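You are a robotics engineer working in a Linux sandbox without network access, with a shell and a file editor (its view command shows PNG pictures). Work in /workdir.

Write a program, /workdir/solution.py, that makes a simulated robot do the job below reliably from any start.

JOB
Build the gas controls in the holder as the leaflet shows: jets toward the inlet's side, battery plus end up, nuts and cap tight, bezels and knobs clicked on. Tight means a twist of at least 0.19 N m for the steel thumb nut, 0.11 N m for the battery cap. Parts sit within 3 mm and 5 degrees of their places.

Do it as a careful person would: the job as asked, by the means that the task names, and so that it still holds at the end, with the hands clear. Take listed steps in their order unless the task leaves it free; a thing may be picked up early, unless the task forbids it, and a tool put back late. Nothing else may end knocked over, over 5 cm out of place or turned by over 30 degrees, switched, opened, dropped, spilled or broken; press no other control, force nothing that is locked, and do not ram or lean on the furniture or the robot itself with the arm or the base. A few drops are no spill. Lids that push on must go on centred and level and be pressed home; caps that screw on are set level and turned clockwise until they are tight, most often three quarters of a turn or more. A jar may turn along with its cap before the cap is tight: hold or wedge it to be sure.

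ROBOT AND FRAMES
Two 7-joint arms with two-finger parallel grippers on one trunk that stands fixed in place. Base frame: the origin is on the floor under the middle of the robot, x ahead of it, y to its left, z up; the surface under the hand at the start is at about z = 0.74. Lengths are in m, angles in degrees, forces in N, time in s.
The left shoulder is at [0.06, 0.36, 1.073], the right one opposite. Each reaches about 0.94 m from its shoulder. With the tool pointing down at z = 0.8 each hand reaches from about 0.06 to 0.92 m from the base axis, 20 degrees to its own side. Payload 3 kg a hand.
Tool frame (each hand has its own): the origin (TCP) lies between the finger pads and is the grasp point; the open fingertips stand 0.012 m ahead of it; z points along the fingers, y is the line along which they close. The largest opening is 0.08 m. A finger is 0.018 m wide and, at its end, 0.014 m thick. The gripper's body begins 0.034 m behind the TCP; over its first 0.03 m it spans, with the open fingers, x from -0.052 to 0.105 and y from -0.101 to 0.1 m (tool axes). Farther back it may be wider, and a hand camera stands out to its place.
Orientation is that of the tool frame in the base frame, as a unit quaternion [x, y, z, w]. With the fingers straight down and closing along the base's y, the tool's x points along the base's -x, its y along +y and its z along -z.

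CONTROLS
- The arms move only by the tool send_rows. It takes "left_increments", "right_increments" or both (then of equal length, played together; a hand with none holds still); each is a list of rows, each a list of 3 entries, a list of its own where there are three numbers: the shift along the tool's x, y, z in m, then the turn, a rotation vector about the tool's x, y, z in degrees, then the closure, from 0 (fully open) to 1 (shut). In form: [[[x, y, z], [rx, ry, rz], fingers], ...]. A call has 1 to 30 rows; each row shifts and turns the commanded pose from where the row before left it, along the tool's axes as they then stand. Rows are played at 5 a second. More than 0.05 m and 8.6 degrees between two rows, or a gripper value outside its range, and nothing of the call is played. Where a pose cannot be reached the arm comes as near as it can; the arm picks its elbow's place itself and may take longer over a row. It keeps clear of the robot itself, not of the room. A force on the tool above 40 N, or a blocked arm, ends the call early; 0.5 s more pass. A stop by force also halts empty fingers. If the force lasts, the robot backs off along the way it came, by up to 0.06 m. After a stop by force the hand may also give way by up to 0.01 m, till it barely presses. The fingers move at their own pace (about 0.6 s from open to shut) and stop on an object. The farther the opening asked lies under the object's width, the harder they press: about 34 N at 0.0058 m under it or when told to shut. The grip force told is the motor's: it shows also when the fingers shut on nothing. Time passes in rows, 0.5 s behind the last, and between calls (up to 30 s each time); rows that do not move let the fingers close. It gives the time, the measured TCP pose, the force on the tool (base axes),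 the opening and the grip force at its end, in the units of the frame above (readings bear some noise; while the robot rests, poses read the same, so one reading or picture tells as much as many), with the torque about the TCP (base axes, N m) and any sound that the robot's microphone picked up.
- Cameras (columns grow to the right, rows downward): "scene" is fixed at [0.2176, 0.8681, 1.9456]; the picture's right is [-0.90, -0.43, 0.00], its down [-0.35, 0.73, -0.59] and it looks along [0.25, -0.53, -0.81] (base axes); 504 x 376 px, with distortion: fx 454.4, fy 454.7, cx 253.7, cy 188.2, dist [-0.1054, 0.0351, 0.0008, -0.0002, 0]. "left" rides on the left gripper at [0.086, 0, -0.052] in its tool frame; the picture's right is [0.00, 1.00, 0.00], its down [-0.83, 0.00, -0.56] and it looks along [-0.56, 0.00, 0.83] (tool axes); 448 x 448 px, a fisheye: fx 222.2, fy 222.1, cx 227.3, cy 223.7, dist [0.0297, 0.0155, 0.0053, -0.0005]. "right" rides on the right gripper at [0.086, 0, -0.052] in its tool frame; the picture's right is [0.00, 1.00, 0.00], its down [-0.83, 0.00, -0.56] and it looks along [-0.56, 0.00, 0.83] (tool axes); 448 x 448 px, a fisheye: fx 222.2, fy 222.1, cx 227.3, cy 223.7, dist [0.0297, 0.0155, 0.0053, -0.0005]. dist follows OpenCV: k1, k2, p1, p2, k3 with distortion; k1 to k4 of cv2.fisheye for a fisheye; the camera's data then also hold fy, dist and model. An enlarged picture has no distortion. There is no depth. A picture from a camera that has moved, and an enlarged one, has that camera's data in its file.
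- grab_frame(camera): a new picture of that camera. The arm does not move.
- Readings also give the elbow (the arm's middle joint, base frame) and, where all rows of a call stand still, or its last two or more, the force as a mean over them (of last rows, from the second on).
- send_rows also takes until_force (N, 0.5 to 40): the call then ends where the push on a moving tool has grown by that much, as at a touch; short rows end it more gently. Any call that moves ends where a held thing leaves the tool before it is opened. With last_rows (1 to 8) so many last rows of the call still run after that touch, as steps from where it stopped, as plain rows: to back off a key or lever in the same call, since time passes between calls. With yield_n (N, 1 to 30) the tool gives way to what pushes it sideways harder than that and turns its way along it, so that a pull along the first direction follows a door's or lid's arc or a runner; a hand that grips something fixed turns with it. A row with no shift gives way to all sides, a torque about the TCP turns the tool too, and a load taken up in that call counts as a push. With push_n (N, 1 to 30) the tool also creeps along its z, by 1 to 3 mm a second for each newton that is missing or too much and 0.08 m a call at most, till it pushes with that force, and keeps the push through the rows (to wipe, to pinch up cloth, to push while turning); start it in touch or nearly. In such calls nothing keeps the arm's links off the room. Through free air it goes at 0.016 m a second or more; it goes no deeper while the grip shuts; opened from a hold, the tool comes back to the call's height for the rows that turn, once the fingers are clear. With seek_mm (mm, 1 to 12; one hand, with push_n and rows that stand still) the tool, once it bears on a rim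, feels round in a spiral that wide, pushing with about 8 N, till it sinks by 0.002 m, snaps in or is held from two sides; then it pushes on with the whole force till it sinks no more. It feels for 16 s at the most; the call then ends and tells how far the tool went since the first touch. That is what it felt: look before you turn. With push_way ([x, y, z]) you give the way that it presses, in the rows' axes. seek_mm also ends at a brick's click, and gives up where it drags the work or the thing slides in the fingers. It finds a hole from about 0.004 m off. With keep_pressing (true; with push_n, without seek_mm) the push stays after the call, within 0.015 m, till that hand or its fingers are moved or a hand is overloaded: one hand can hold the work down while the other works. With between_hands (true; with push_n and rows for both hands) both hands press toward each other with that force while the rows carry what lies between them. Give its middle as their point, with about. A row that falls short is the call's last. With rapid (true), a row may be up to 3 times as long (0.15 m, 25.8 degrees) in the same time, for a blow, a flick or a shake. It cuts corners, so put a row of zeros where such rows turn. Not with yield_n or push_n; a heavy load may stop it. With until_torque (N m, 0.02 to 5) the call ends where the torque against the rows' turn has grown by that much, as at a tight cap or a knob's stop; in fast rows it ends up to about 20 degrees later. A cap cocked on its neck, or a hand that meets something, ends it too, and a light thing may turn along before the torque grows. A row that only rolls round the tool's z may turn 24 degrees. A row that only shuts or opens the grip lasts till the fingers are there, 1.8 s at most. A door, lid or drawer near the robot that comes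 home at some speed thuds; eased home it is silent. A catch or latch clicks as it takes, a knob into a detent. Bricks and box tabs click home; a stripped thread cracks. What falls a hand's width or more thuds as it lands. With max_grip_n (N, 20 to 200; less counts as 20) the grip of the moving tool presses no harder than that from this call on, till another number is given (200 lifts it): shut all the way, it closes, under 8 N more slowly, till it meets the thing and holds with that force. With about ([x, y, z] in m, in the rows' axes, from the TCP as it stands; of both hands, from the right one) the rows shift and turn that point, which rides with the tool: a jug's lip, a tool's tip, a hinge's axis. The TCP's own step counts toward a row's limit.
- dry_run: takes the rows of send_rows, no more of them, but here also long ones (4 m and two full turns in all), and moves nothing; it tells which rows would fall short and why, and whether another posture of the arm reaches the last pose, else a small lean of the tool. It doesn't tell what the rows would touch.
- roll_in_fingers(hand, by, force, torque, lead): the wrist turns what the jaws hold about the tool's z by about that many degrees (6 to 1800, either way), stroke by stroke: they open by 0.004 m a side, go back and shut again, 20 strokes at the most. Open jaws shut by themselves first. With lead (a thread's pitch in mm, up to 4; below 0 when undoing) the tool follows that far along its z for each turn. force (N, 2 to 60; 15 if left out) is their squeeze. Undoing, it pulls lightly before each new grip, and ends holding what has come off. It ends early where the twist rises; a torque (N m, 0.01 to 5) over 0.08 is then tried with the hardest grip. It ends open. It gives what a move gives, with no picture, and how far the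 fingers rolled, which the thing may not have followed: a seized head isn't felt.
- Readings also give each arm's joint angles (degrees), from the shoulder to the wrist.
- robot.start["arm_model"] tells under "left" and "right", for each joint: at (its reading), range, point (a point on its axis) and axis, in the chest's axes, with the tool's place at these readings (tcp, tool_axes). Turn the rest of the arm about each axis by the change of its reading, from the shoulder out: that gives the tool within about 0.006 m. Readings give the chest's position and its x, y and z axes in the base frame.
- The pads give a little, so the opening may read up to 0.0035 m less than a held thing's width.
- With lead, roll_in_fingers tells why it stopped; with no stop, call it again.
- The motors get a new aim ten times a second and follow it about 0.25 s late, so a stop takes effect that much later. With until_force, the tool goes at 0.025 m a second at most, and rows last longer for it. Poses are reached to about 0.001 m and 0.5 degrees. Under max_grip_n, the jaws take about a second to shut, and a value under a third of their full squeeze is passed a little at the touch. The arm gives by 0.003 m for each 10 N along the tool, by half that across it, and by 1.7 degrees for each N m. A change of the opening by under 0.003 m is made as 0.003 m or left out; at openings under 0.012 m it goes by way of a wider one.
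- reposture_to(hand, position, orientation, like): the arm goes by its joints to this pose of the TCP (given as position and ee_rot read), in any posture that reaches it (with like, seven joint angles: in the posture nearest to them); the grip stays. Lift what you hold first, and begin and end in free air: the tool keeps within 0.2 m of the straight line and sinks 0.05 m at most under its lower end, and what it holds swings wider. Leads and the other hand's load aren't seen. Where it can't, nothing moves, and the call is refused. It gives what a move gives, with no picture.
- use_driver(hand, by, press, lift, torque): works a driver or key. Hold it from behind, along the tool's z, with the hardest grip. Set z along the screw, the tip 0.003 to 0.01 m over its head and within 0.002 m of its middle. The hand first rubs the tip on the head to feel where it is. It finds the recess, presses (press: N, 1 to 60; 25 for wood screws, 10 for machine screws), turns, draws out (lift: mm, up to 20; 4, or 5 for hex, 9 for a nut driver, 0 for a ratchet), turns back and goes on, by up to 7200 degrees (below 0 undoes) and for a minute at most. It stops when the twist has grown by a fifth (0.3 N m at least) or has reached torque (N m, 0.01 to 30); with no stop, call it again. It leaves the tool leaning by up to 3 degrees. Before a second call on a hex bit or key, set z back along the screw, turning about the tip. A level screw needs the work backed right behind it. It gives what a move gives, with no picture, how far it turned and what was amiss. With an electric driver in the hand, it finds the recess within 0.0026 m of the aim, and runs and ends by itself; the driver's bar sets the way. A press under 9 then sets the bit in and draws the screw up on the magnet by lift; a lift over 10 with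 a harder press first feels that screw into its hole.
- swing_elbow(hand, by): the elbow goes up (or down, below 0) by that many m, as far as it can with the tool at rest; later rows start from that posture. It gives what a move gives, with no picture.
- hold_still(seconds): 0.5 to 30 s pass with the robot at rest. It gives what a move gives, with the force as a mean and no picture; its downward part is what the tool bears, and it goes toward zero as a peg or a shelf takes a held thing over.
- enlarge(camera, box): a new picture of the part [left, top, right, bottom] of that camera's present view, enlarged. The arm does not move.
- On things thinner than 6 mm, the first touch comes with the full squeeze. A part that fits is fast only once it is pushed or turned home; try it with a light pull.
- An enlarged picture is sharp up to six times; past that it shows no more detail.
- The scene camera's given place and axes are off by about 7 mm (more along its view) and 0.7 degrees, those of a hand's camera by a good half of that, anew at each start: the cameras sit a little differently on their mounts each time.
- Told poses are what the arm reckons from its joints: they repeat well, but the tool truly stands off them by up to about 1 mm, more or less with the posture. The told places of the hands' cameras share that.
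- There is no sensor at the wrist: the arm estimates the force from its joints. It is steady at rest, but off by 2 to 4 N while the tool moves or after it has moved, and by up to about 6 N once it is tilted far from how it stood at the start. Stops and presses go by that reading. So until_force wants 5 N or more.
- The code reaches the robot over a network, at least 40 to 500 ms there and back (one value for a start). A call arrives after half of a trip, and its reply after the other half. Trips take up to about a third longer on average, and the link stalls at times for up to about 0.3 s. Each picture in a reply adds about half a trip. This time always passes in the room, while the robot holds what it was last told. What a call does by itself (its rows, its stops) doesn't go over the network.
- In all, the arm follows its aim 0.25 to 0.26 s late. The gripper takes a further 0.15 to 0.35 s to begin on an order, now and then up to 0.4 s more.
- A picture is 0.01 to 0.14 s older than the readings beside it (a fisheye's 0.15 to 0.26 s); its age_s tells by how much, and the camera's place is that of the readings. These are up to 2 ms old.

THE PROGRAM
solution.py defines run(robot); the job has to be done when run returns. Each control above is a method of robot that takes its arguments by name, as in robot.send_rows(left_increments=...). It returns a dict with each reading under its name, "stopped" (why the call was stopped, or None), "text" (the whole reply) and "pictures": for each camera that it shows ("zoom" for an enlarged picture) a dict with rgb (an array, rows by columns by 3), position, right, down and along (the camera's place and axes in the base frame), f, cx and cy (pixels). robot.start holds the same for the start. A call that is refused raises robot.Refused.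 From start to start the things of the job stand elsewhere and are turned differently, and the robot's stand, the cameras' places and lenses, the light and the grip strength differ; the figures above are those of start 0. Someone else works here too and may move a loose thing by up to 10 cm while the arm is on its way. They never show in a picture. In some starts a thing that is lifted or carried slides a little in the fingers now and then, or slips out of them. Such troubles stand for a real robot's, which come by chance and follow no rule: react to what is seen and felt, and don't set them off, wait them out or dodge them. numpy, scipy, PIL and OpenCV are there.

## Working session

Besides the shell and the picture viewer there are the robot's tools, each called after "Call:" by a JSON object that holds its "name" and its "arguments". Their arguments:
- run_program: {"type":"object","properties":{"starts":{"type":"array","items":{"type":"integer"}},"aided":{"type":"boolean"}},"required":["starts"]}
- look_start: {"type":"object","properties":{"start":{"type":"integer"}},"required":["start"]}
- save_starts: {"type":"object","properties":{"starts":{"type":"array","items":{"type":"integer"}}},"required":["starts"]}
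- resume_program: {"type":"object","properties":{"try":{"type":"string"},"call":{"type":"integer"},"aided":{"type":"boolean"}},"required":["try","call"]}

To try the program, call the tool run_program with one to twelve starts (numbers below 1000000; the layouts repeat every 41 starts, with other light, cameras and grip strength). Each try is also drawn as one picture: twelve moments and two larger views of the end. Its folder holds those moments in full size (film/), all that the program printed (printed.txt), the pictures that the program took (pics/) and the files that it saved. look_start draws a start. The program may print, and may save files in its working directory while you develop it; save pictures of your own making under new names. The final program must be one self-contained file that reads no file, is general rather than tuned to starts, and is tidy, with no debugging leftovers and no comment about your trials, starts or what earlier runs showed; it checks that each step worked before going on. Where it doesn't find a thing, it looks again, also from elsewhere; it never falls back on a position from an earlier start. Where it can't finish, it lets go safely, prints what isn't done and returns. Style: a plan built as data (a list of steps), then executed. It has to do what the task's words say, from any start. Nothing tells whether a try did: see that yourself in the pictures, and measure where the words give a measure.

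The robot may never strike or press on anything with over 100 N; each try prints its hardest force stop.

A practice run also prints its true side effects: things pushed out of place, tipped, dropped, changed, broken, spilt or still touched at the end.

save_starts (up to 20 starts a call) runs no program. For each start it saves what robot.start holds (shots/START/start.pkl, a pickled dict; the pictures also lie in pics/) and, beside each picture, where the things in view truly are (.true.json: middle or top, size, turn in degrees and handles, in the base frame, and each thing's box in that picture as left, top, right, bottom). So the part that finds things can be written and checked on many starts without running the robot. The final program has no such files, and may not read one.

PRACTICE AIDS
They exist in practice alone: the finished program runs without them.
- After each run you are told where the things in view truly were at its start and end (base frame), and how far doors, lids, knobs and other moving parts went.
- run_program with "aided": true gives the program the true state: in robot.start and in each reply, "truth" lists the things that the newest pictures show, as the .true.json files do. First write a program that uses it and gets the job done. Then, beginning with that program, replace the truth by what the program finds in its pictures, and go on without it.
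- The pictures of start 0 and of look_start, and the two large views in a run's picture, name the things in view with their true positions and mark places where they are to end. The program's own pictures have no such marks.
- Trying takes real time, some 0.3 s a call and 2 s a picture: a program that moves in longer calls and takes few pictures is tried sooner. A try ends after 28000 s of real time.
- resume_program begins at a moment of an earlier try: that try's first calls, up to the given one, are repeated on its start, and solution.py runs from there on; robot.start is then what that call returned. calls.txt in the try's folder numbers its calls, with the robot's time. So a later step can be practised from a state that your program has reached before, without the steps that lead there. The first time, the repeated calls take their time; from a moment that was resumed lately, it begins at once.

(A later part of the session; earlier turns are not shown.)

```bash
cd /workdir && cat src/40_arm.py src/50_planning.py
```

```text
# ---------------------------------------------------------------- an arm with its hand and camera

DOWN = turn("y", 180)
CAMERA = shift(0.0864, 0, -0.052) @ turn("z", 90) @ turn("x", -34.21)
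OPEN = 0.08


class Trouble(Exception):
    """A step did not go as planned."""


class Blocked(Trouble):
    """A hand could not get where it was to go."""


def twist_and_swing(t):
    """A tool's orientation as a turn about the vertical (degrees) and then a lean (rotation vector)."""
    lean = swing(-UP, t[:3, 2])
    return heading(-(lean[:3, :3].T @ t[:3, 0])), rotation_vector(lean)


def upright(tool):
    """A tool's pose without its lean."""
    return pose(tool[:3, 3]) @ turn("z", twist_and_swing(tool)[0]) @ DOWN


class Kinematics:
    """The arm's joints, for judging many poses at once."""

    def __init__(self, start, hand):
        model = start["arm_model"][hand]
        chest = pose(start["chest position"], np.array(start["chest axes"]).T)
        self.zero = np.radians(model["at"])
        self.limits = np.radians(model["range"])
        self.points = apply(chest, model["point"])
        self.axes = unit(np.array(model["axis"]) @ chest[:3, :3].T)
        self.tool = chest @ pose(model["tcp"], np.array(model["tool_axes"]).T)
        self.shoulder = self.points[0]
        self.side = self.axes[0, 2]

    def forward(self, q):
        """Tool poses, and each joint's point and axis, for joint angles q (n, 7)."""
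        t = np.tile(np.eye(4), (len(q), 1, 1))
        points, axes = [], []
        for j in range(7):
            points.append(t[:, :3, :3] @ self.points[j] + t[:, :3, 3])
            axes.append(t[:, :3, :3] @ self.axes[j])
            step = np.tile(np.eye(4), (len(q), 1, 1))
            step[:, :3, :3] = Rotation.from_rotvec(np.outer(q[:, j] - self.zero[j], self.axes[j])).as_matrix()
            step[:, :3, 3] = self.points[j] - step[:, :3, :3] @ self.points[j]
            t = t @ step
        return t @ self.tool, np.stack(points, 1), np.stack(axes, 1)

    def solve(self, goals):
        """Elbow-up joint angles for the poses, and whether they reach them within the joints' ranges, with a bent wrist."""
        goals = np.asarray(goals)
        out = goals[:, :3, 3] - self.shoulder
        q = np.tile(np.radians([0, 10, 0, 105, 0, 65, 0.0]), (len(goals), 1))
        q[:, 0] = self.side * np.arctan2(out[:, 1], out[:, 0])
        q[:, 6] = q[:, 0] - self.side * np.arctan2(-goals[:, 1, 1], goals[:, 0, 1]) - self.side * np.pi / 2
        rest = np.array([0, 0, 0.3, 0, 0, 0, 0])
        for _ in range(24):
            t, points, axes = self.forward(q)
            turns = Rotation.from_matrix(goals[:, :3, :3] @ t[:, :3, :3].transpose(0, 2, 1)).as_rotvec()
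            error = np.c_[goals[:, :3, 3] - t[:, :3, 3], 0.3 * turns]
            if np.abs(error).max() < 0.2 * MM:
                break
            jacobian = np.concatenate([np.cross(axes, t[:, None, :3, 3] - points), 0.3 * axes], 2)
            normal = jacobian @ jacobian.transpose(0, 2, 1) + np.diag(1e-4 + rest ** 2)
            step = np.linalg.solve(normal, jacobian @ error[..., None] - (rest ** 2 * q)[..., None])[..., 0]
            q = q + step / np.maximum(np.abs(step).max(1, keepdims=True) / 0.5, 1)
            q[:, 3] = np.maximum(q[:, 3], np.radians(31))
        middle = self.limits[6].mean()
        q[:, 6] = (q[:, 6] - middle + np.pi) % (2 * np.pi) - np.pi + middle
        inside = ((q > self.limits[:, 0] + 0.06) & (q < self.limits[:, 1] - 0.06)).all(1)
        inside &= (q[:, 5] > np.radians(8)) & (np.abs(q[:, 4]) < np.radians(110))
        clear_of_trunk = (goals[:, 0] @ CAMERA[:, 3] > 0.26) & (goals[:, 0, 3] > 0.26)
        return q, inside & clear_of_trunk & (np.linalg.norm(error, axis=1) < 0.5 * MM)

    def room_to_screw(self, tool):
        """A measure of how far the wrist can turn clockwise from a pose."""
        q, reached = self.solve([tool])
        return -self.side * q[0, 6] if reached[0] else -np.inf

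    def wrist_room(self, q, things):
        """How far the housing of the wrist's bend keeps from the table and the things, in the worst of these postures."""
        _, points, axes = self.forward(q)
        core = np.vstack([points[:, 5] + along * axes[:, 5] for along in (-0.01, 0.035, 0.078)])
        near = [thing.skin for thing in things if thing.shape.depth(apply(inverse(thing.at), core)).min() < 0.09]
        return min([core[:, 2].min() - TABLE] + [cdist(core, skin).min() for skin in near]) - 0.055


class Arm:
    """Moves one hand, keeps track of its commanded pose and of what it holds, and takes its pictures."""

    def __init__(self, robot, hand):
        self.robot, self.hand = robot, hand
        self.kinematics = Kinematics(robot.start, hand)
        self.lens = robot.start["pictures"][hand]
        self.mount, self.grey = np.eye(4), np.median(self.lens["rgb"], axis=(0, 1))
        self.aim = View(self.lens).told @ inverse(CAMERA)
        self.reply, self.bias = robot.start, np.zeros(3)
        self.opening = OPEN
        self.held, self.sounds, self.mishaps = None, "", []
        self.rest = pose((0.56, np.sign(self.kinematics.shoulder[1]) * 0.76, 1.08)) @ DOWN

    def read(self, name):
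        return np.array(self.reply[f"{self.hand}_{name}"], float)

    @property
    def measured(self):
        return pose(self.read("position") + self.bias, Rotation.from_quat(self.read("ee_rot")).as_matrix())

    @property
    def gap(self):
        return float(self.read("finger_gap"))

    @property
    def twist(self):
        """How far the upper arm is turned about itself from its usual posture, in degrees."""
        return abs(self.read("joint angles")[2])

    @contextmanager
    def working_at(self, tool):
        """Count it against a pose if the hand is blocked meanwhile, so that later plans shun it."""
        try:
            yield
        except Blocked:
            self.mishaps.append(tool)
            raise

    def call(self, control, **arguments):
        try:
            return getattr(self.robot, control)(**arguments)
        except self.robot.Refused as refusal:
            raise Trouble(f"{control} was refused: {refusal}") from refusal

    def reaches(self, poses):
        return self.kinematics.solve(poses)[1]

    def rows(self, poses):
        rows, last = [], self.aim
        for t in poses:
            step = inverse(last) @ t
            closure = float(np.clip(1 - self.opening / OPEN, 0, 1))
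            rows.append([step[:3, 3].tolist(), np.degrees(rotation_vector(step)).tolist(), closure])
            last = t
        return {f"{self.hand}_increments": rows}

    def follow(self, poses, **options):
        """Play the poses as rows. Gives the reason of a stop, or None."""
        for first in range(0, len(poses), 30):
            batch = poses[first:first + 30]
            self.reply = self.call("send_rows", **self.rows(batch), **options)
            self.aim = batch[-1]
            self.sounds += self.reply.get("heard") or ""
            if self.reply["stopped"] or "push_n" in options or "is now the measured" in self.reply["text"]:
                self.aim = self.measured
            if self.reply["stopped"]:
                return self.reply["stopped"]
        return None

    def command(self, control, **options):
        """Run one of the robot's own motions."""
        self.reply = self.call(control, hand=self.hand, **options)
        self.aim = self.measured

    def reposture(self, goal):
        """Go to a pose by the joints, so as to stand there in the usual posture."""
        self.command("reposture_to", position=goal[:3, 3].tolist(), orientation=Rotation.from_matrix(goal[:3, :3]).as_quat().tolist(),
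                     like=np.degrees(self.kinematics.solve([goal])[0][0]).tolist())

    def path(self, goals, step=0.04, degrees=8.0):
        """Poses from the commanded one through the goals, turning the way round that the wrist allows."""
        q, _ = self.kinematics.solve([self.aim, *goals])
        q[0] = np.radians(self.read("joint angles"))
        wrist = np.degrees(q[:, 0] - q[:, 6]) * self.kinematics.side
        poses = []
        for a, b, expected in zip([self.aim, *goals], goals, np.diff(wrist)):
            (twist, lean), (twist_b, lean_b) = twist_and_swing(a), twist_and_swing(b)
            by = wrap(twist_b - twist)
            by = expected + wrap(by - expected) if abs(by) > 15 or abs(expected) > 270 else by
            sweep = abs(by) + np.degrees(np.linalg.norm(lean_b - lean))
            count = int(max(1, np.ceil(distance(a, b) / step), np.ceil(sweep / degrees)))
            for k in np.arange(1, count + 1) / count:
                leaning = pose(a[:3, 3] + k * (b[:3, 3] - a[:3, 3]), cv2.Rodrigues(lean + k * (lean_b - lean))[0])
                poses.append(leaning @ turn("z", twist + k * by) @ DOWN)
        return poses

    def move(self, *goals, step=0.04):
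        """Go through the goals in free air, and come to rest at the last."""
        for way in (goals, goals[-1:]):
            stopped = self.follow(self.path(way, step) + [goals[-1]] * 3)
            if not stopped and distance(self.measured, goals[-1]) < 3 * MM:
                return
            self.aim = self.measured
            if stopped:
                break
        if stopped and "left the tool" in stopped:
            raise Trouble(f"it slipped out of the {self.hand} hand")
        raise Blocked(f"the {self.hand} hand did not get there ({stopped or 'out of reach'})")

    def home_in(self, goal, way):
        """Come to a pose along a direction, in ever shorter legs, each of which makes up for the error of the last."""
        for left in (9, 5, 2, 0):
            leg = pose(-way * left * MM) @ goal
            if self.follow(self.path([leg], 4 * MM) + [leg], until_force=9) or "leant on" in self.reply["text"]:
                raise Blocked(f"the {self.hand} hand met something")
            if left:
                self.aim = self.measured

    def press(self, depth, force, step=1.5 * MM):
        """Go down by depth at most, till the push has grown by force. Tells whether it did."""
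        count = int(np.ceil(depth / step))
        poses = [shift(0, 0, -depth * k / count) @ self.aim for k in range(1, count + 1)]
        return bool(self.follow(poses, until_force=force))

    def bear_down(self, poses, force, **options):
        """Keep pushing down with a force while the poses are played."""
        return self.follow(poses, push_n=force, push_way=(-UP @ self.aim[:3, :3]).tolist(), **options)

    def seek(self):
        """Press down and feel round for a hole. Tells whether one was felt."""
        return bool(self.bear_down([self.aim] * 5, 10, seek_mm=3))

    def set_opening(self, opening):
        self.opening = opening
        self.follow([self.aim] * 5)

    def faces(self, point):
        return angle_between(apply(inverse(self.aim @ CAMERA), point), UP) < 56

    def look(self, point, half):
        """An enlarged picture that spans half metres to each side of the point."""
        local = apply(inverse(self.aim @ CAMERA @ self.mount), point)
        flat = (local[:2] + [[-half, 0], [half, 0]]) / max(local[2], 0.02)
        reach = np.maximum(np.linalg.norm(flat, axis=1, keepdims=True), 1e-9)
        angle = np.arctan(reach)
        bent = angle * np.polyval([*self.lens["dist"][::-1], 1], angle ** 2)
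        (left, a), (right, b) = flat / reach * bent * self.lens["f"] + (self.lens["cx"], self.lens["cy"])
        left, row = np.clip([left, (a + b) / 2 - 8], 0, self.lens["rgb"].shape[0] - 41)
        box = [left, row, np.clip(right, left + 40, self.lens["rgb"].shape[1] - 1), row + 16]
        view = View(self.call("enlarge", camera=self.hand, box=list(map(float, box)))["pictures"]["zoom"], self.mount, self.grey)
        view.blockers = gripper(view.tool, max(self.gap, self.held.width if self.held else 0))
        self.bias += 0.15 * (view.tool - self.measured)[:3, 3]
        return view


# ---------------------------------------------------------------- planning grasps and ways

BACK_OFF = 0.045
MOST_LEAN = 56
LEAST_ROOM = 1.2 * MM
PULL = 0.045


def clearance(points, things, most=0.02):
    """About how far the points keep from the table and the things."""
    least = min(most, points[:, 2].min() - TABLE)
    low, high = points.min(0), points.max(0)
    for thing in things:
        shape, middle = thing.shape, thing.middle
        if np.linalg.norm(middle - np.clip(middle, low, high)) < shape.radius + most:
            local = apply(inverse(thing.at), points)
            near = ((local > shape.low - most) & (local < shape.high + most)).all(1)
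            if near.any():
                least = min(least, shape.depth(local[near]).min())
    return least


def hand_points(tool, opening):
    return np.vstack([apply(at, shape.skin) for shape, at in [*gripper(tool, opening), (WRIST, tool)]])


def over_table(tools, opening):
    """How high the hand's lowest corner is over the table, at one pose or many."""
    corners = np.vstack([PALM.corners, WRIST.corners, *((FINGER.corners + (0, opening / 2, 0)) * (1, s, 1) for s in (1, -1))])
    return (tools[..., 2, :3] @ corners.T).min(-1) + tools[..., 2, 3] - TABLE


@dataclass(eq=False)
class Hold:
    """A way to hold a thing: the tool's pose in the thing's frame, and how far it slants off the thing's axis."""
    thing: Thing
    tool: np.ndarray
    width: float
    slant: float = 0.0
    cost: float = 0.0
    opening: float = OPEN

    def __post_init__(self):
        self.as_taken = self.tool

    def carried(self, tool):
        """The thing as it is when the tool is at this pose."""
        return Thing(self.thing.kind, tool @ inverse(self.tool))

    def fits(self, gap):
        """Whether shut jaws that stand this far apart have the thing between them."""
        return -4.5 * MM < gap - self.width < 1.5 * MM


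def holds(thing, slants, endwise=False):
    """All ways to hold a thing from above with one of these slants, and if asked endwise too."""
    level = heading(thing.at[2, :2]) if thing.tilt > 5 else 0.0
    found = []
    for grip in [grip for grip in thing.kind.grips if endwise or not grip.endwise]:
        angles = np.array(list(product(grip.turns or level + np.arange(0, 360, 15), (90, -90) if grip.endwise else slants)))
        tools = np.tile(shift(grip.x * MM, 0, grip.z * MM), (len(angles), 1, 1))
        tools[:, :3, :3] = Rotation.from_euler("ZY", angles, degrees=True).as_matrix()
        tools = tools @ DOWN @ turn("z", 90 * grip.endwise)
        _, rolls, rises = (thing.at @ tools)[:, 2, :3].T
        leans, rooms = np.degrees(np.arccos(np.clip(-rises, -1, 1))), over_table(thing.at @ tools, grip.width * MM + 0.007)
        for i in np.flatnonzero((leans < MOST_LEAN) & (np.abs(rolls) < 0.45)):
            slant, cost = angles[i, 1], grip.cost + leans[i] / 25 + abs(rolls[i]) * 6
            out = unit(thing.at[2, :3] - tools[i, :3, 1] * rolls[i]) if slant else UP
            found += [Hold(thing, pose(out * higher * MM) @ tools[i], grip.width * MM, slant, cost + extra)
< truncated lines 321-337 >
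...ings):
    """The cost of having the hand at a pose, by its room there, by how freely the arm moves, and by mishaps."""
    cost = crowding(clearance(hand_points(tool, opening), things, 8 * MM))
    if cost == np.inf:
        return cost
    q, reached = arm.kinematics.solve([tool, tool @ shift(0, 0, -BACK_OFF), shift(0, 0, 0.045) @ tool, shift(0, 0, 0.11) @ tool])
    mishaps = sum(distance(tool, other) < 0.015 and angle_apart(tool, other) < 12 for other in arm.mishaps)
    if (mishaps > 3 or not reached[:3].all() or arm.kinematics.wrist_room(q[:2], things) < 6 * MM
            or not way_is_clear(tool, opening, things, (0.02, 0.04))):
        return np.inf
    return cost + 3 * mishaps ** 2 + 3 * (not reached[3]) + max(0.0, np.degrees(abs(q[0, 4])) - 60) / 20


def pick_cost(arm, hold, things):
    """The cost of taking a thing this way; sets the opening to come with."""
    own = hand_points(hold.tool, hold.width)
    own = own[(np.linalg.norm(own - hold.thing.shape.middle, axis=1) < hold.thing.shape.radius)]
    if hold.thing.shape.depth(own).min(initial=0) < -0.3 * MM:
        return np.inf
    tool, costs = hold.thing.at @ hold.tool, {}
    for spare, extra in ((0.014, 0.0), (0.007, 1.0)):
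        opening = min(hold.width + spare, OPEN)
        costs[opening] = extra + hand_cost(arm, tool, opening, things)
        if costs[opening] <= 1.0:
            break
    hold.opening = min(costs, key=costs.get)
    return costs[hold.opening] if way_is_clear(tool, hold.opening, [hold.thing]) else np.inf


@dataclass
class Transfer:
    """An arm takes a thing with a hold, and brings the tool to a pose."""
    arm: Arm
    hold: Hold
    tool: np.ndarray
    cost: float


def cheapest(transfers, things, place_cost):
    """The best of the transfers once the room at both ends is counted in, or None."""
    best, picks = None, {}
    for transfer in sorted(transfers, key=lambda t: t.cost):
        if best and transfer.cost > best.cost - 0.5:
            break
        if transfer.hold not in picks:
            picks[transfer.hold] = pick_cost(transfer.arm, transfer.hold, things)
        transfer.cost += picks[transfer.hold]
        if transfer.cost < (best.cost if best else np.inf):
            transfer.cost += place_cost(transfer)
            if transfer.cost < (best.cost if best else np.inf):
                best = transfer
    return best


def reachable_holds(arm, thing, slants, endwise=False):
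    in_range = np.linalg.norm((thing.middle - arm.kinematics.shoulder)[:2]) < 0.9 + thing.shape.radius
    found = holds(thing, slants, endwise) if in_range else []
    if not found:
        return []
    return [hold for hold, reached in zip(found, arm.reaches([thing.at @ hold.tool for hold in found])) if reached]


def facing_cost(arm, tool):
    """The cost of a tool turned far from the way that the arm points."""
    return abs(wrap(heading(tool[:3, 1]) - 90 - heading(tool[:3, 3] - arm.kinematics.shoulder))) / 180


def plan_fitting(arm, thing, step, target, things):
    """A transfer that takes a thing straight to its place, or None."""
    transfers = []
    for hold in reachable_holds(arm, thing, step.slants):
        tools = [target @ hold.tool] if thing.kind.keyed else [
            target @ turn("z", spin - heading(hold.tool[:3, 1]) + 90) @ hold.tool for spin in step.spins]
        cost = hold.cost + facing_cost(arm, thing.at @ hold.tool)
        transfers += [Transfer(arm, hold, tool, cost + facing_cost(arm, tool)) for tool in tools]
    reached = arm.reaches([transfer.tool for transfer in transfers]) if transfers else []
    return cheapest([transfer for transfer, ok in zip(transfers, reached) if ok], things,
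                    lambda t: hand_cost(arm, shift(0, 0, step.let_go * MM) @ t.tool, t.hold.width + 0.01, things))


def plan_pulling(arms, strip, things):
    """An arm, and a pose just over the strip's near edge from which its shut fingertips can pull it nearer, or None."""
    options, near_side = [], -np.sign(strip.at[0, 1])
    for arm, x in product(arms, (160, 70, 0, -70, -160)):
        spot = apply(strip.at, np.array((x, 20 * near_side, 20.6)) * MM)
        for yaw, lean in product(heading(spot - arm.kinematics.shoulder) + np.array((0, -15, 15)), (0, 10, 20, 30)):
            tool = pose(spot + 0.02 * UP) @ turn("z", yaw) @ turn("y", -lean) @ DOWN
            options.append((abs(x - 160) / 50 + lean / 25, arm, tool))
    for _, arm, tool in sorted(options, key=lambda option: option[0]):
        if all(hand_cost(arm, shift(-by) @ tool, 0.0, [*things, strip]) < 2 for by in (0, PULL)):
            return arm, tool
    return None


def free_spots(arms, thing, holder, things):
    """Places on the table to put a thing down, each with its cost: roomy ones that both hands reach come first."""
    spots = []
    for x, y in product(np.arange(-0.4, 0.41, 0.03), np.arange(-0.21, 0.2, 0.03)):
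        spot = apply(holder, (x, y, 0))
        farthest = max(np.linalg.norm((spot - arm.kinematics.shoulder)[:2]) for arm in arms)
        if spot[0] > 0.33 and farthest < 0.76:
            room = min(other.shape.depth(apply(inverse(other.at), spot + np.outer((0.01, 0.03), UP))).min() for other in things)
            if room > min(thing.shape.radius, 0.04) + 0.012:
                spots.append((max(0.0, 0.11 - room) * 40 + max(0.0, farthest - 0.62) * 15, spot))
    chosen = []
    for cost, spot in sorted(spots, key=lambda s: s[0]):
        if all(np.linalg.norm(spot - other) > 0.05 for _, other in chosen):
            chosen.append((cost, spot))
    return chosen[:10]


def settings(arm, thing, tilt):
    """Transfers that leave a thing on the table with this tilt (None: as it is), so far on the base's axis."""
    slants = np.arange(-180, 180, 10.0 if thing.tilt < 10 or tilt is None else 5.0)
    if tilt is not None:
        slants = slants[np.abs(np.abs(slants) - tilt) < MOST_LEAN + thing.kind.askew]
    transfers = []
    for hold in reachable_holds(arm, thing, slants, tilt is None):
        if tilt is None:
            tools = [(0.0, thing.at @ hold.tool)]
        else:
            square = hold.slant - np.sign(hold.slant) * tilt
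            tools = [(4 * share, turn("y", square - np.sign(square) * share * thing.kind.askew) @ DOWN)
                     for share in (0, 0.33, 0.67, 1) if share == 0 or abs(square) > 25]
        cost, corners = hold.cost + facing_cost(arm, thing.at @ hold.tool), apply(inverse(hold.tool), thing.shape.corners)
        for extra, tool in tools:
            lean = angle_between(tool[:3, 2], -UP)
            tool[:3, 3] = *-tool[:2, :3] @ corners.mean(0), TABLE - (corners @ tool[2, :3]).min()
            room = over_table(tool, hold.width + 0.01)
            if lean < MOST_LEAN and room > LEAST_ROOM:
                transfers.append(Transfer(arm, hold, tool, cost + lean / 25 + extra))
                if room > 4 * MM:
                    break
    return transfers


def plan_setting_down(arms, thing, tilt, holder, things, useful, around=None):
    """A transfer that leaves a thing with this tilt (None: as it is) at a free spot where it is useful, or None.

    around lists the things that are in the way where it is taken, if these are not all.
    """
    spots, verdicts = free_spots(arms, thing, holder, things), {}

    def is_useful(body):
        way = body.at[:3, 2] if abs(body.tilt - 90) < 45 else body.at[:3, 0] * thing.kind.keyed
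        key = (*body.middle[:2].round(2), round(heading(way) / 30))
        if key not in verdicts:
            verdicts[key] = useful(body)
        return verdicts[key]

    def place(transfer):
        arm, hold = transfer.arm, transfer.hold
        options = [(cost, pose(spot * (1, 1, 0)) @ turn("z", spin) @ transfer.tool)
                   for cost, spot in spots for spin in range(0, 360, 30)]
        reached = arm.reaches([tool for _, tool in options])
        options = [(cost + facing_cost(arm, tool), tool) for (cost, tool), ok in zip(options, reached) if ok]
        for cost, tool in sorted(options, key=lambda option: option[0])[:40]:
            body = hold.carried(tool)
            if clearance(body.skin + 0.01 * UP, things) > 8 * MM:
                cost += hand_cost(arm, tool, hold.width + 0.01, things)
                if cost < np.inf and is_useful(settled(body)):
                    transfer.tool = tool
                    return cost
        return np.inf

    return cheapest([t for arm in arms if spots for t in settings(arm, thing, tilt)], around or things, place)


def can_set(arms, thing, tilt, things):
    """Whether a thing can be taken, with room to spare, in a way that allows to leave it with this tilt."""
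    return any(pick_cost(arm, transfer.hold, things) < 3
               for arm in arms for transfer in sorted(settings(arm, thing, tilt), key=lambda t: t.cost)[:400])


def settled(thing):
    """A thing that was let go a little askew, as it comes to rest on the table."""
    axis = thing.at[:3, 2]
    rest = UP * np.sign(axis[2]) if abs(axis[2]) > 0.7 else unit(axis * (1, 1, 0))
    pivot = thing.corners[thing.corners[:, 2].argmin()]
    at = about(pivot, swing(axis, rest)) @ thing.at
    return Thing(thing.kind, shift(0, 0, TABLE - apply(at, thing.shape.corners)[:, 2].min()) @ at)


def crowders(transfer, things):
    """The loose things that leave the hand too little room at either end of a transfer."""
    hold = transfer.hold
    points = np.vstack([hand_points(tool @ shift(0, 0, -back), hold.opening)
                        for tool in (hold.thing.at @ hold.tool, transfer.tool) for back in (0, 0.02, BACK_OFF)])
    points = points[points[:, 2] > TABLE + 5 * MM]
    return [thing for thing in things if thing.loose and clearance(points, [thing]) < 4 * MM]


def lies_under(thing, part):
    """Whether a thing is on or right beside the patch that a part is to cover."""
    local = apply(inverse(part.at), thing.skin)[:, :2]
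    return ((local > part.shape.low[:2] - 0.012) & (local < part.shape.high[:2] + 0.012)).all(1).any()


def room_along(arm, poses, things):
    """The least room that the hand and its load have at these poses."""
    opening, least = max(arm.gap, arm.opening), 0.02
    for tool in poses:
        points = hand_points(tool, opening)
        if arm.held:
            points = np.vstack([points, apply(arm.held.carried(tool).at, arm.held.thing.shape.skin)])
        least = min(least, clearance(points, things))
    return least


def headroom(arm, tool):
    """How high the hand and its load are over the table."""
    load = arm.held.carried(tool).corners[:, 2].min() - TABLE if arm.held else np.inf
    return min(over_table(tool, OPEN), load)


def eased(arm, tool, share):
    """A pose moved by a share of the way to where the arm is neither stretched nor folded."""
    out = (tool[:3, 3] - arm.kinematics.shoulder) * (1, 1, 0)
    by = unit(out) * np.clip(np.linalg.norm(out), 0.45, 0.62) - out
    by[0] = max(by[0], 0.45 - tool[0, 3])
    return pose(share * by) @ tool


def routes(arm, start, goal):
    """Ways to a goal, as lists of poses to pass: the straight one if it is short, then ever higher and wider ones."""
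    if distance(start, goal) < 0.16 and angle_apart(start, goal) < 17:
        yield [goal]
    for height in (0.1, 0.14, 0.17, 0.22, 0.28):
        a, b = (shift(0, 0, max(0.0, height - headroom(arm, t))) @ t for t in (start, goal))
        yield [a, b, goal]
        for share in (0.3, 1.0):
            easy_a, easy_b = eased(arm, a, share), eased(arm, b, share)
            yield [easy_a, easy_b, goal]
            yield [a, pose(easy_b[:3, 3], a[:3, :3]), easy_b, goal]
            yield [a, easy_a, pose(easy_a[:3, 3], b[:3, :3]), b, goal]
            yield [a, easy_a, easy_b, b, goal]
        yield [a, upright(eased(arm, a, 1.0)), upright(eased(arm, b, 1.0)), b, goal]


def plan_route(arm, goal, things):
    """The first of the routes that is in reach and has room: little at its ends, if need be, and more between them."""
    ends = [(end, room_along(arm, [end], things) - 2 * MM) for end in (arm.aim, goal)]
    asides = [shift(x, y, 0.015) @ arm.aim for x, y in ((-0.03, 0), (0.03, 0), (0, 0.03), (0, -0.03))]
    for route in chain(routes(arm, arm.aim, goal), ([aside, *rest] for aside in asides for rest in routes(arm, aside, goal))):
        poses = arm.path(route, 0.02, 5)
        q, reached = arm.kinematics.solve(poses)
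        if reached[2:].all() and arm.kinematics.wrist_room(q, things) > 2 * MM:
            wanted = [min(0.012, *(room + max(0.0, distance(tool, end) - 0.05) / 5 for end, room in ends)) for tool in poses]
            if all(room_along(arm, [tool], things) > least for tool, least in zip(poses, wanted)):
                return route
    raise Blocked(f"no clear way for the {arm.hand} hand")


def sight(point, offset, yaw, lean):
    """The tool's pose that puts its camera at an offset from a point."""
    attitude = turn("z", yaw) @ turn("y", lean) @ DOWN
    return pose(point + offset - apply(attitude, CAMERA[:3, 3])) @ attitude


def vantages(arm, point, height, things, first=(-0.05, 0.0)):
    """Poses from which the camera sees a point well: one near the offset first, then each well apart from the others."""
    options = []
    for x, y, yaw, lean in product(np.arange(-1.2, 0.4, 0.2), np.arange(-0.8, 0.9, 0.2), (-45, 0, 45), (-25, 0, 20)):
        offset = np.array([x, y, 1.0]) * height
        tool = sight(point, offset, yaw, lean)
        aside = angle_between((tool @ CAMERA)[:3, 2], -offset)
        if aside < 24:
            options.append((tool, offset[:2], aside / 600 + abs(yaw) / 2000 + abs(lean) / 2000))
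    options = [option for option, reached in zip(options, arm.reaches([tool for tool, _, _ in options])) if reached]
    used = []

    def cost(option):
        _, offset, extra = option
        if not used:
            return extra + np.linalg.norm(offset - first)
        return extra + 0.4 * np.linalg.norm(offset) - min(np.linalg.norm(offset - used, axis=1).min(), 0.6 * height)

    while True:
        best = next((option for option in sorted(options, key=cost) if room_along(arm, option[:1], things) > 0.015), None)
        if not best:
            raise Blocked(f"the {arm.hand} hand finds no place to look from")
        used.append(best[1])
        yield best[0]


def viewpoints(arm, tool, point, things):
    """Two poses from which to see a point that the tool is to work at: one well apart, one just short of the tool's."""
    near = tool @ shift(0, 0, -BACK_OFF)
    for offset in ((-0.08, 0, -0.11), (-0.04, 0.07, -0.1), (-0.04, -0.07, -0.1), (0, 0.08, -0.08), (0, -0.08, -0.08),
                   (-0.04, 0, -0.13), (0.03, 0.09, -0.12), (0.03, -0.09, -0.12), (0, 0, -0.13), (0, 0, -0.09)):
        far = tool @ shift(*offset)
        if arm.reaches([far])[0] and room_along(arm, [far], things) > 0.012:
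            return far, near
    return next(vantages(arm, point, 0.2, things)), near
```

```bash
cd /workdir && cat src/60_bench.py src/70_skills.py
```

```text
# ---------------------------------------------------------------- knowing where everything is

class Bench:
    """The two arms, and what is known of the things on the table."""

    def __init__(self, robot):
        self.arms = [Arm(robot, hand) for hand in HANDS]
        self.things = []
        self.holder = None

    def others(self, *things):
        return [thing for thing in self.things if thing not in things]

    def nearest_arm(self, point):
        return min(self.arms, key=lambda arm: np.linalg.norm(point - arm.kinematics.shoulder))

    def missing(self, kinds):
        return [kind for kind in kinds if sum(thing.kind is kind for thing in self.things) < kind.count]

    def travel(self, arm, goal):
        """Bring a hand to a pose by a clear way, with the other hand at rest."""
        for other in self.arms:
            if other is not arm and goal is not arm.rest and distance(other.aim, other.rest) > 0.01:
                self.travel(other, other.rest)
        if arm.twist > 85 and not arm.held:
            with suppress(Trouble):
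                high = upright(eased(arm, arm.aim, 1.0))
                arm.move(*plan_route(arm, shift(0, 0, (arm.rest - high)[2, 3]) @ high, self.things))
                arm.reposture(arm.rest)
        arm.move(*plan_route(arm, goal, self.others(arm.held and arm.held.thing)))
        if 35 < arm.twist <= 85 and headroom(arm, goal) > 0.08:
            arm.command("swing_elbow", by=0.2)
            arm.move(goal)

    def go_on(self, arm, stops):
        """Bring an empty hand to the next of the stops to which it has a clear way."""
        arm.opening = OPEN
        for stop in islice(stops, 3):
            with suppress(Trouble):
                return self.travel(arm, stop)
        return self.travel(arm, next(stops))

    def find_holder(self):
        """Find the holder by its two blue seats."""
        for (x, y), arm in product(((0.6, 0.04), (0.6, 0.25), (0.6, -0.2), (0.45, 0.0), (0.8, 0.0)), self.arms):
            centre = np.array([x, y, TABLE])
            self.go_on(arm, vantages(arm, centre, 0.45, []))
            view = arm.look(centre, 0.36)
            view.grey = arm.grey = np.median(view.rgb, axis=(0, 1))
            blue = view.has_paint(np.indices(view.rgb.shape[:2]).T, "blue").T
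            _, _, sizes, middles = cv2.connectedComponentsWithStats(blue.T.astype(np.uint8))
            seats = view.on_level(middles[1:][sizes[1:, cv2.CC_STAT_AREA] > 100], TABLE + 0.032)
            for a, b in product(seats, seats):
                if a[1] > b[1] and abs(np.linalg.norm(a - b) - 2 * SEAT * MM) < 0.025:
                    guess = pose(((a + b) / 2 * (1, 1, 0)) + TABLE * UP) @ turn("z", heading(b - a))
                    match = find_flat(HOLDER, 12 * MM, guess, 0.02, np.arange(-3, 3.1, 1), [view], [])
                    if match.support > 0.25 and match.likeness > 0.6:
                        self.holder = Thing(HOLDER, match.thing.at, loose=False)
                        self.things.append(self.holder)
                        return
        raise Trouble("the holder was not found")

    def calibrate(self, arm):
        """Find how the hand's camera sits, from pictures of the nearer seat."""
        side = np.sign(arm.kinematics.shoulder[1])
        seat, views = apply(self.holder.at, (-side * SEAT * MM, 0, 0.03)), []
        for yaw, lean, slope in ((0, -25, 0), (0, 0, 5), (0, 22, 35), (60, 0, 30), (-50, -22, 10), (-70, 15, 35),
                                 (-140, 0, 30), (-150, -20, 5)):
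            offset = apply(turn("z", yaw * side) @ turn("y", -slope), 0.24 * UP)
            tool = sight(seat, offset, yaw * side, lean)
            tool = shift(0, 0, max(0.0, 0.11 - headroom(arm, tool))) @ tool
            with suppress(Trouble):
                if arm.reaches([tool])[0]:
                    self.travel(arm, tool)
                    views.append(arm.look(seat, 0.055))
        arm.mount, at, support = fit_mount(HOLDER.shape, self.holder.at, views)
        if support < 0.34:
            raise Trouble(f"the {arm.hand} camera does not see the holder clearly")
        self.holder.at = at

    def patches(self):
        return [apply(self.holder.at, (x, y, 0)) for x in (-0.45, -0.15, 0.15, 0.45)
                for y in ((-0.12, 0.2) if x in (-0.45, 0.15) else (0.2, -0.12))]

    def find_large_things(self, kinds, first=(-0.05, 0.0)):
        views = []
        for centre in self.patches():
            arm = self.nearest_arm(centre)
            with suppress(Trouble):
                self.go_on(arm, vantages(arm, centre, 0.36, self.things, first))
                views.append((arm, arm.look(centre, 0.21)))
        for arm in {seer for seer, _ in views}:
            grey = np.median([view.rgb[::4, ::4] for seer, view in views if seer is arm], axis=(0, 1, 2))
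            arm.grey[:] = grey
            for view in [view for seer, view in views if seer is arm]:
                view.grey = grey
        for kind in kinds:
            level, near, reach, turns = LARGE_THINGS[kind]
            match = find_flat(kind, level * MM, self.holder.at @ near, reach, turns, [view for _, view in views], self.things)
            if match.good:
                match.thing.loose = bool(kind.grips)
                self.things.append(match.thing)

    def scan(self, centre, half=0.2, least=0.02, first=(-0.05, 0.0)):
        """Look over a patch of the table from two places: strike off the parts that are gone, and add the new ones."""
        arm = self.nearest_arm(centre)
        stops = vantages(arm, centre, 0.24 + half / 2, self.things, first)
        self.go_on(arm, stops)
        wide = arm.look(centre, half)
        for thing in [t for t in self.things if t.loose and t.kind in SMALL_PARTS]:
            blockers = self.others(thing)
            if np.abs(thing.middle - centre).max() < half * 0.9 and wide.shows(thing.corners, blockers).mean() > 0.9:
                match = judge(thing.kind, thing.at, [wide], blockers, (2, 1.2, 0.7), (0, 1))
                if match.support < 0.25 or match.likeness < 0.45 or distance(match.thing.at, thing.at) > 5 * MM:
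                    self.things.remove(thing)
        spots = [spot for spot in unexplained(wide, self.things, self.holder.at, least) if np.abs(spot - centre).max() < half]
        if spots:
            views = [arm.look(spot, 0.062) for spot in spots]
            self.go_on(arm, stops)
            for spot, view in zip(spots, views):
                thing = identify(spot, [view, arm.look(spot, 0.062)], self.things)
                if thing:
                    self.things.append(thing)

    def search(self, kinds, rounds=3):
        """Look over the whole table while any of the kinds is missing, each round from elsewhere and for fainter signs."""
        for least, first in ((0.014, (-0.12, 0.12)), (0.009, (-0.12, -0.12)), (0.005, (0.0, 0.0)))[:rounds]:
            large = [kind for kind in self.missing(kinds) if kind in LARGE_THINGS]
            if large:
                self.find_large_things(large, first)
            alike = [thing.middle for thing in self.things if thing.kind in self.missing(kinds)]
            for centre in sorted(self.patches(), key=lambda c: sum(np.linalg.norm(c - middle) for middle in alike)):
                with suppress(Trouble):
                    if any(kind in SMALL_PARTS for kind in self.missing(kinds)):
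                        self.scan(centre, least=least, first=first)

    def survey(self):
        """Find the holder, set the cameras right by it, and list what is on the table. Tells whether the first two worked."""
        self.things = []
        try:
            self.find_holder()
            for arm in self.arms:
                self.calibrate(arm)
        except Trouble as trouble:
            print(trouble)
            return False
        self.find_large_things(list(LARGE_THINGS))
        self.search(LARGE_THINGS, rounds=2)
        for centre in self.patches():
            with suppress(Trouble):
                self.scan(centre)
        self.search(SMALL_PARTS, rounds=1)
        return True


# For each: the height of its face (mm), where on the bench it belongs, how far from there to look, and at what turns.
LARGE_THINGS = {STRIP: (20, shift(0, 0.03), 0.33, range(0, 360, 2)),
                LEAFLET: (0, shift(0, 0.28), 0.22, range(-20, 21)),
                MANIFOLD: (20, shift(0, 0.0), 0.33, range(0, 360, 2)),
                PEG_BOARD: (14, shift(-0.335, 0.02), 0.25, range(-46, 47, 2)),
                PLAIN_BOARD: (14, shift(0.335, 0.02), 0.25, range(-46, 47, 2))}


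# ---------------------------------------------------------------- handling loose things

class Handler(Bench):
    """Takes loose things, carries them and puts them down."""

    def __init__(self, robot):
        super().__init__(robot)
        self.tried = Counter()

    def views_from(self, arm, stops, point, half):
        views = []
        for stop in stops:
            self.travel(arm, stop)
            views.append(arm.look(point, half))
        return views

    def measure(self, arm, thing, tool, leaving=False):
        """Set a thing's pose right, on the way to the tool's pose or from it. Tells whether it was there."""
        point, others = thing.middle if thing.kind in SMALL_PARTS else tool[:3, 3], self.others(thing)
        stops = viewpoints(arm, tool, point, self.things)
        views = self.views_from(arm, stops[::-1] if leaving else stops, point, min(thing.shape.radius + 0.012, 0.13))
        match = judge(thing.kind, refit(thing.shape, thing.at, views, blockers=others, widest=5)[0], views, others, WIDTHS[-1:])
        trace("measure", thing, match, views)
        still_there = fit(thing.shape, match.thing.at, views[-1:], WIDTHS[-1:], SHIFTS, others)[1] > 0.14
        found = still_there and match.support > 0.3 and match.support + match.likeness > 0.85
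        if found:
            at = levelled(match.thing, views, others).at
            shows_spin = thing.kind.keyed and (thing.kind is not KNOB or thing.tilt < 60)
            thing.at = at if shows_spin else pose(at[:3, 3], (swing(thing.at[:3, 2], at[:3, 2]) @ thing.at)[:3, :3])
        return found

    def lose(self, thing):
        """Take a thing off the list, and look for it round the place where it was."""
        self.things.remove(thing)
        if thing.kind in SMALL_PARTS:
            with suppress(Trouble):
                self.scan(thing.middle * (1, 1, 0) + TABLE * UP, 0.17, 0.014)
        self.search([thing.kind], rounds=1)

    def take(self, arm, hold):
        thing, planned = hold.thing, hold.thing.at @ hold.tool
        arm.opening = hold.opening
        with arm.working_at(planned):
            found = self.measure(arm, thing, planned)
        if not found:
            self.lose(thing)
            raise Trouble(f"the {thing.kind.name} is not where it was")
        tool = thing.at @ hold.tool
        if (distance(tool, planned) > 8 * MM or angle_apart(tool, planned) > 15 or not arm.reaches([tool])[0]
                or clearance(hand_points(tool, hold.opening), self.others(thing)) < 0.2 * MM):
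            raise Trouble(f"the {thing.kind.name} has to be taken another way")
        try:
            arm.home_in(tool, tool[:3, 2])
        except Blocked:
            arm.mishaps.append(tool)
            self.let_go(arm, hold.opening)
            raise
        hold.tool = hold.tool @ pose(apply(inverse(tool), arm.measured[:3, 3]) * (1, 0, 1))
        trace("grasp", arm, tool)
        arm.set_opening(0.0)
        if not hold.fits(arm.gap):
            arm.mishaps.append(tool)
            self.let_go(arm, hold.opening)
            raise Trouble(f"the {thing.kind.name} was not gripped")
        arm.held = hold
        arm.move(shift(0, 0, 0.006) @ tool, shift(0, 0, 0.04) @ tool, step=0.006)
        if thing.kind not in SMALL_PARTS:
            self.look_at_load(arm)

    def look_at_load(self, arm):
        """Find how the held thing sits in the fingers, in case it has slid or sags."""
        hold, small = arm.held, arm.held.thing.kind in SMALL_PARTS
        shape, expected = hold.thing.shape, hold.carried(arm.measured)
        if small:
            views = [arm.look(expected.middle, shape.radius + 0.008)]
        else:
            points = apply(expected.at, [(hold.tool[0, 3] + x, 0, 0.02) for x in (-0.13, -0.05, 0.045)])
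            views = [arm.look(point, 0.05) for point in points if arm.faces(point)]
        tool = views[0].tool
        expected = hold.carried(tool)
        at, support = refit(shape, expected.at, views, (0, 1, 2, 4, 5) if small else EVERY_WAY, axes=tool[:3, :3], widest=8)
        trace("load", arm, views, at, support)
        if support < 0.35 or not hold.fits(arm.gap):
            raise Trouble(f"the {hold.thing.kind.name} is not in the fingers as it was")
        seen = Thing(hold.thing.kind, at)
        moved, ray = seen.middle - expected.middle, unit(expected.middle - views[0].eye)
        if small and np.linalg.norm(moved) < 3 * MM and angle_between(at[:3, 2], expected.at[:3, 2]) < 2:
            # One picture tells little of a small part's distance and tilt, so it only counts across the line of sight.
            spun = turn("z", heading((inverse(expected.at) @ at)[:3, 0]) * seen.kind.keyed)
            at = pose(moved - ray * (moved @ ray)) @ expected.at @ spun
        hold.tool = inverse(at) @ tool

    def let_go(self, arm, opening):
        arm.held = None
        arm.set_opening(min(opening, OPEN))
        arm.move(arm.aim @ shift(0, 0, -BACK_OFF), step=0.012)

    def put_down(self, arm, at, rest):
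        """Lower the held thing to a pose and let it go, so that it comes to rest at another."""
        hold = arm.held
        self.travel(arm, shift(0, 0, 0.03) @ at @ hold.as_taken)
        with suppress(Trouble):
            self.look_at_load(arm)
            self.travel(arm, shift(0, 0, 0.012) @ at @ hold.tool)
        arm.press(hold.carried(arm.aim).middle[2] - Thing(hold.thing.kind, at).middle[2] + 0.006, 6)
        tool, hold.thing.at = arm.aim, rest
        self.let_go(arm, hold.width + 0.01)
        if not self.measure(arm, hold.thing, tool, leaving=True):
            self.lose(hold.thing)

    def relocate(self, thing, useful=lambda moved: True, depth=2):
        """Make one move toward having a thing upright at a free spot where it is useful. Tells whether one was found."""
        others = self.others(thing)

        def can_turn(moved):
            return can_set(self.arms, moved, 90 * (moved.tilt > 135), others)

        goals = [(0, useful) if thing.tilt < 135 else (90, can_turn)] + [(None, can_turn)] * (thing.tilt > 60)
        for tilt, wanted in sorted(goals, key=lambda goal: self.tried[thing, goal[0]]):
            transfer = plan_setting_down(self.arms, thing, tilt, self.holder.at, others, wanted)
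            if transfer:
                trace("relocate", transfer)
                self.tried[thing, tilt] += 1
                body = transfer.hold.carried(transfer.tool)
                self.take(transfer.arm, transfer.hold)
                with transfer.arm.working_at(transfer.tool):
                    self.put_down(transfer.arm, body.at, settled(body).at)
                return True
        for tilt, wanted in goals * (depth > 0):
            transfer = plan_setting_down(self.arms, thing, tilt, self.holder.at, others, wanted, self.fixed())
            if transfer and any(self.relocate(other, depth=depth - 1) for other in crowders(transfer, others)):
                return True
        return False

    def pull_nearer(self, strip):
        """Make one move toward having the strip nearer to the robot. Tells whether one was found."""
        swept = np.vstack([strip.skin - (by, 0, 0) for by in np.linspace(0, PULL, 4)])
        swept = swept[swept[:, 2] > TABLE + 8 * MM]
        in_the_way = [thing for thing in self.others(strip) if thing.loose and clearance(swept, [thing]) < 6 * MM]
        plan = plan_pulling(self.arms, strip, self.others(strip))
        if in_the_way or not plan:
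            near = [thing for thing in self.others(strip) if thing.loose and clearance(swept, [thing], 0.06) < 0.05]
            return any(self.relocate(thing) for thing in in_the_way or near)
        arm, tool = plan
        expected = strip.at
        trace("pull", tool[:3, 3], angle_between(tool[:3, 2], -UP))
        with arm.working_at(tool):
            if self.measure(arm, strip, tool) and distance(strip.at, expected) < 6 * MM:
                arm.set_opening(0.0)
                arm.home_in(tool, tool[:3, 2])
                arm.press(0.016, 6)
                arm.bear_down([shift(-by) @ arm.aim for by in np.arange(0, PULL, 3 * MM)], 10)
                trace("say", arm, "pulled", tool)
                arm.move(shift(0, 0, 0.04) @ arm.aim, step=0.01)
        self.lose(strip)
        return True

    def fixed(self):
        return [thing for thing in self.things if not thing.loose]

    def empty_hands(self):
        """After trouble: put back what a hand still holds, and look for what it has lost."""
        for arm in [arm for arm in self.arms if arm.held]:
            hold = arm.held
            arm.set_opening(0.0)
            if hold.fits(arm.gap):
                self.put_down(arm, hold.thing.at, hold.thing.at)
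            else:
                hold.thing.at, arm.held = hold.carried(arm.measured).at, None
                self.lose(hold.thing)

    def withdraw(self):
        """Put down whatever is still held, and take both hands clear of the table."""
        with suppress(Trouble):
            self.empty_hands()
        for arm in self.arms:
            with suppress(Trouble):
                if arm.held:
                    arm.press(headroom(arm, arm.aim) + 0.005, 6, 4 * MM)
                    self.let_go(arm, arm.held.width + 0.01)
                arm.opening = OPEN
                self.travel(arm, arm.rest)


def trace(*_):
    pass
```

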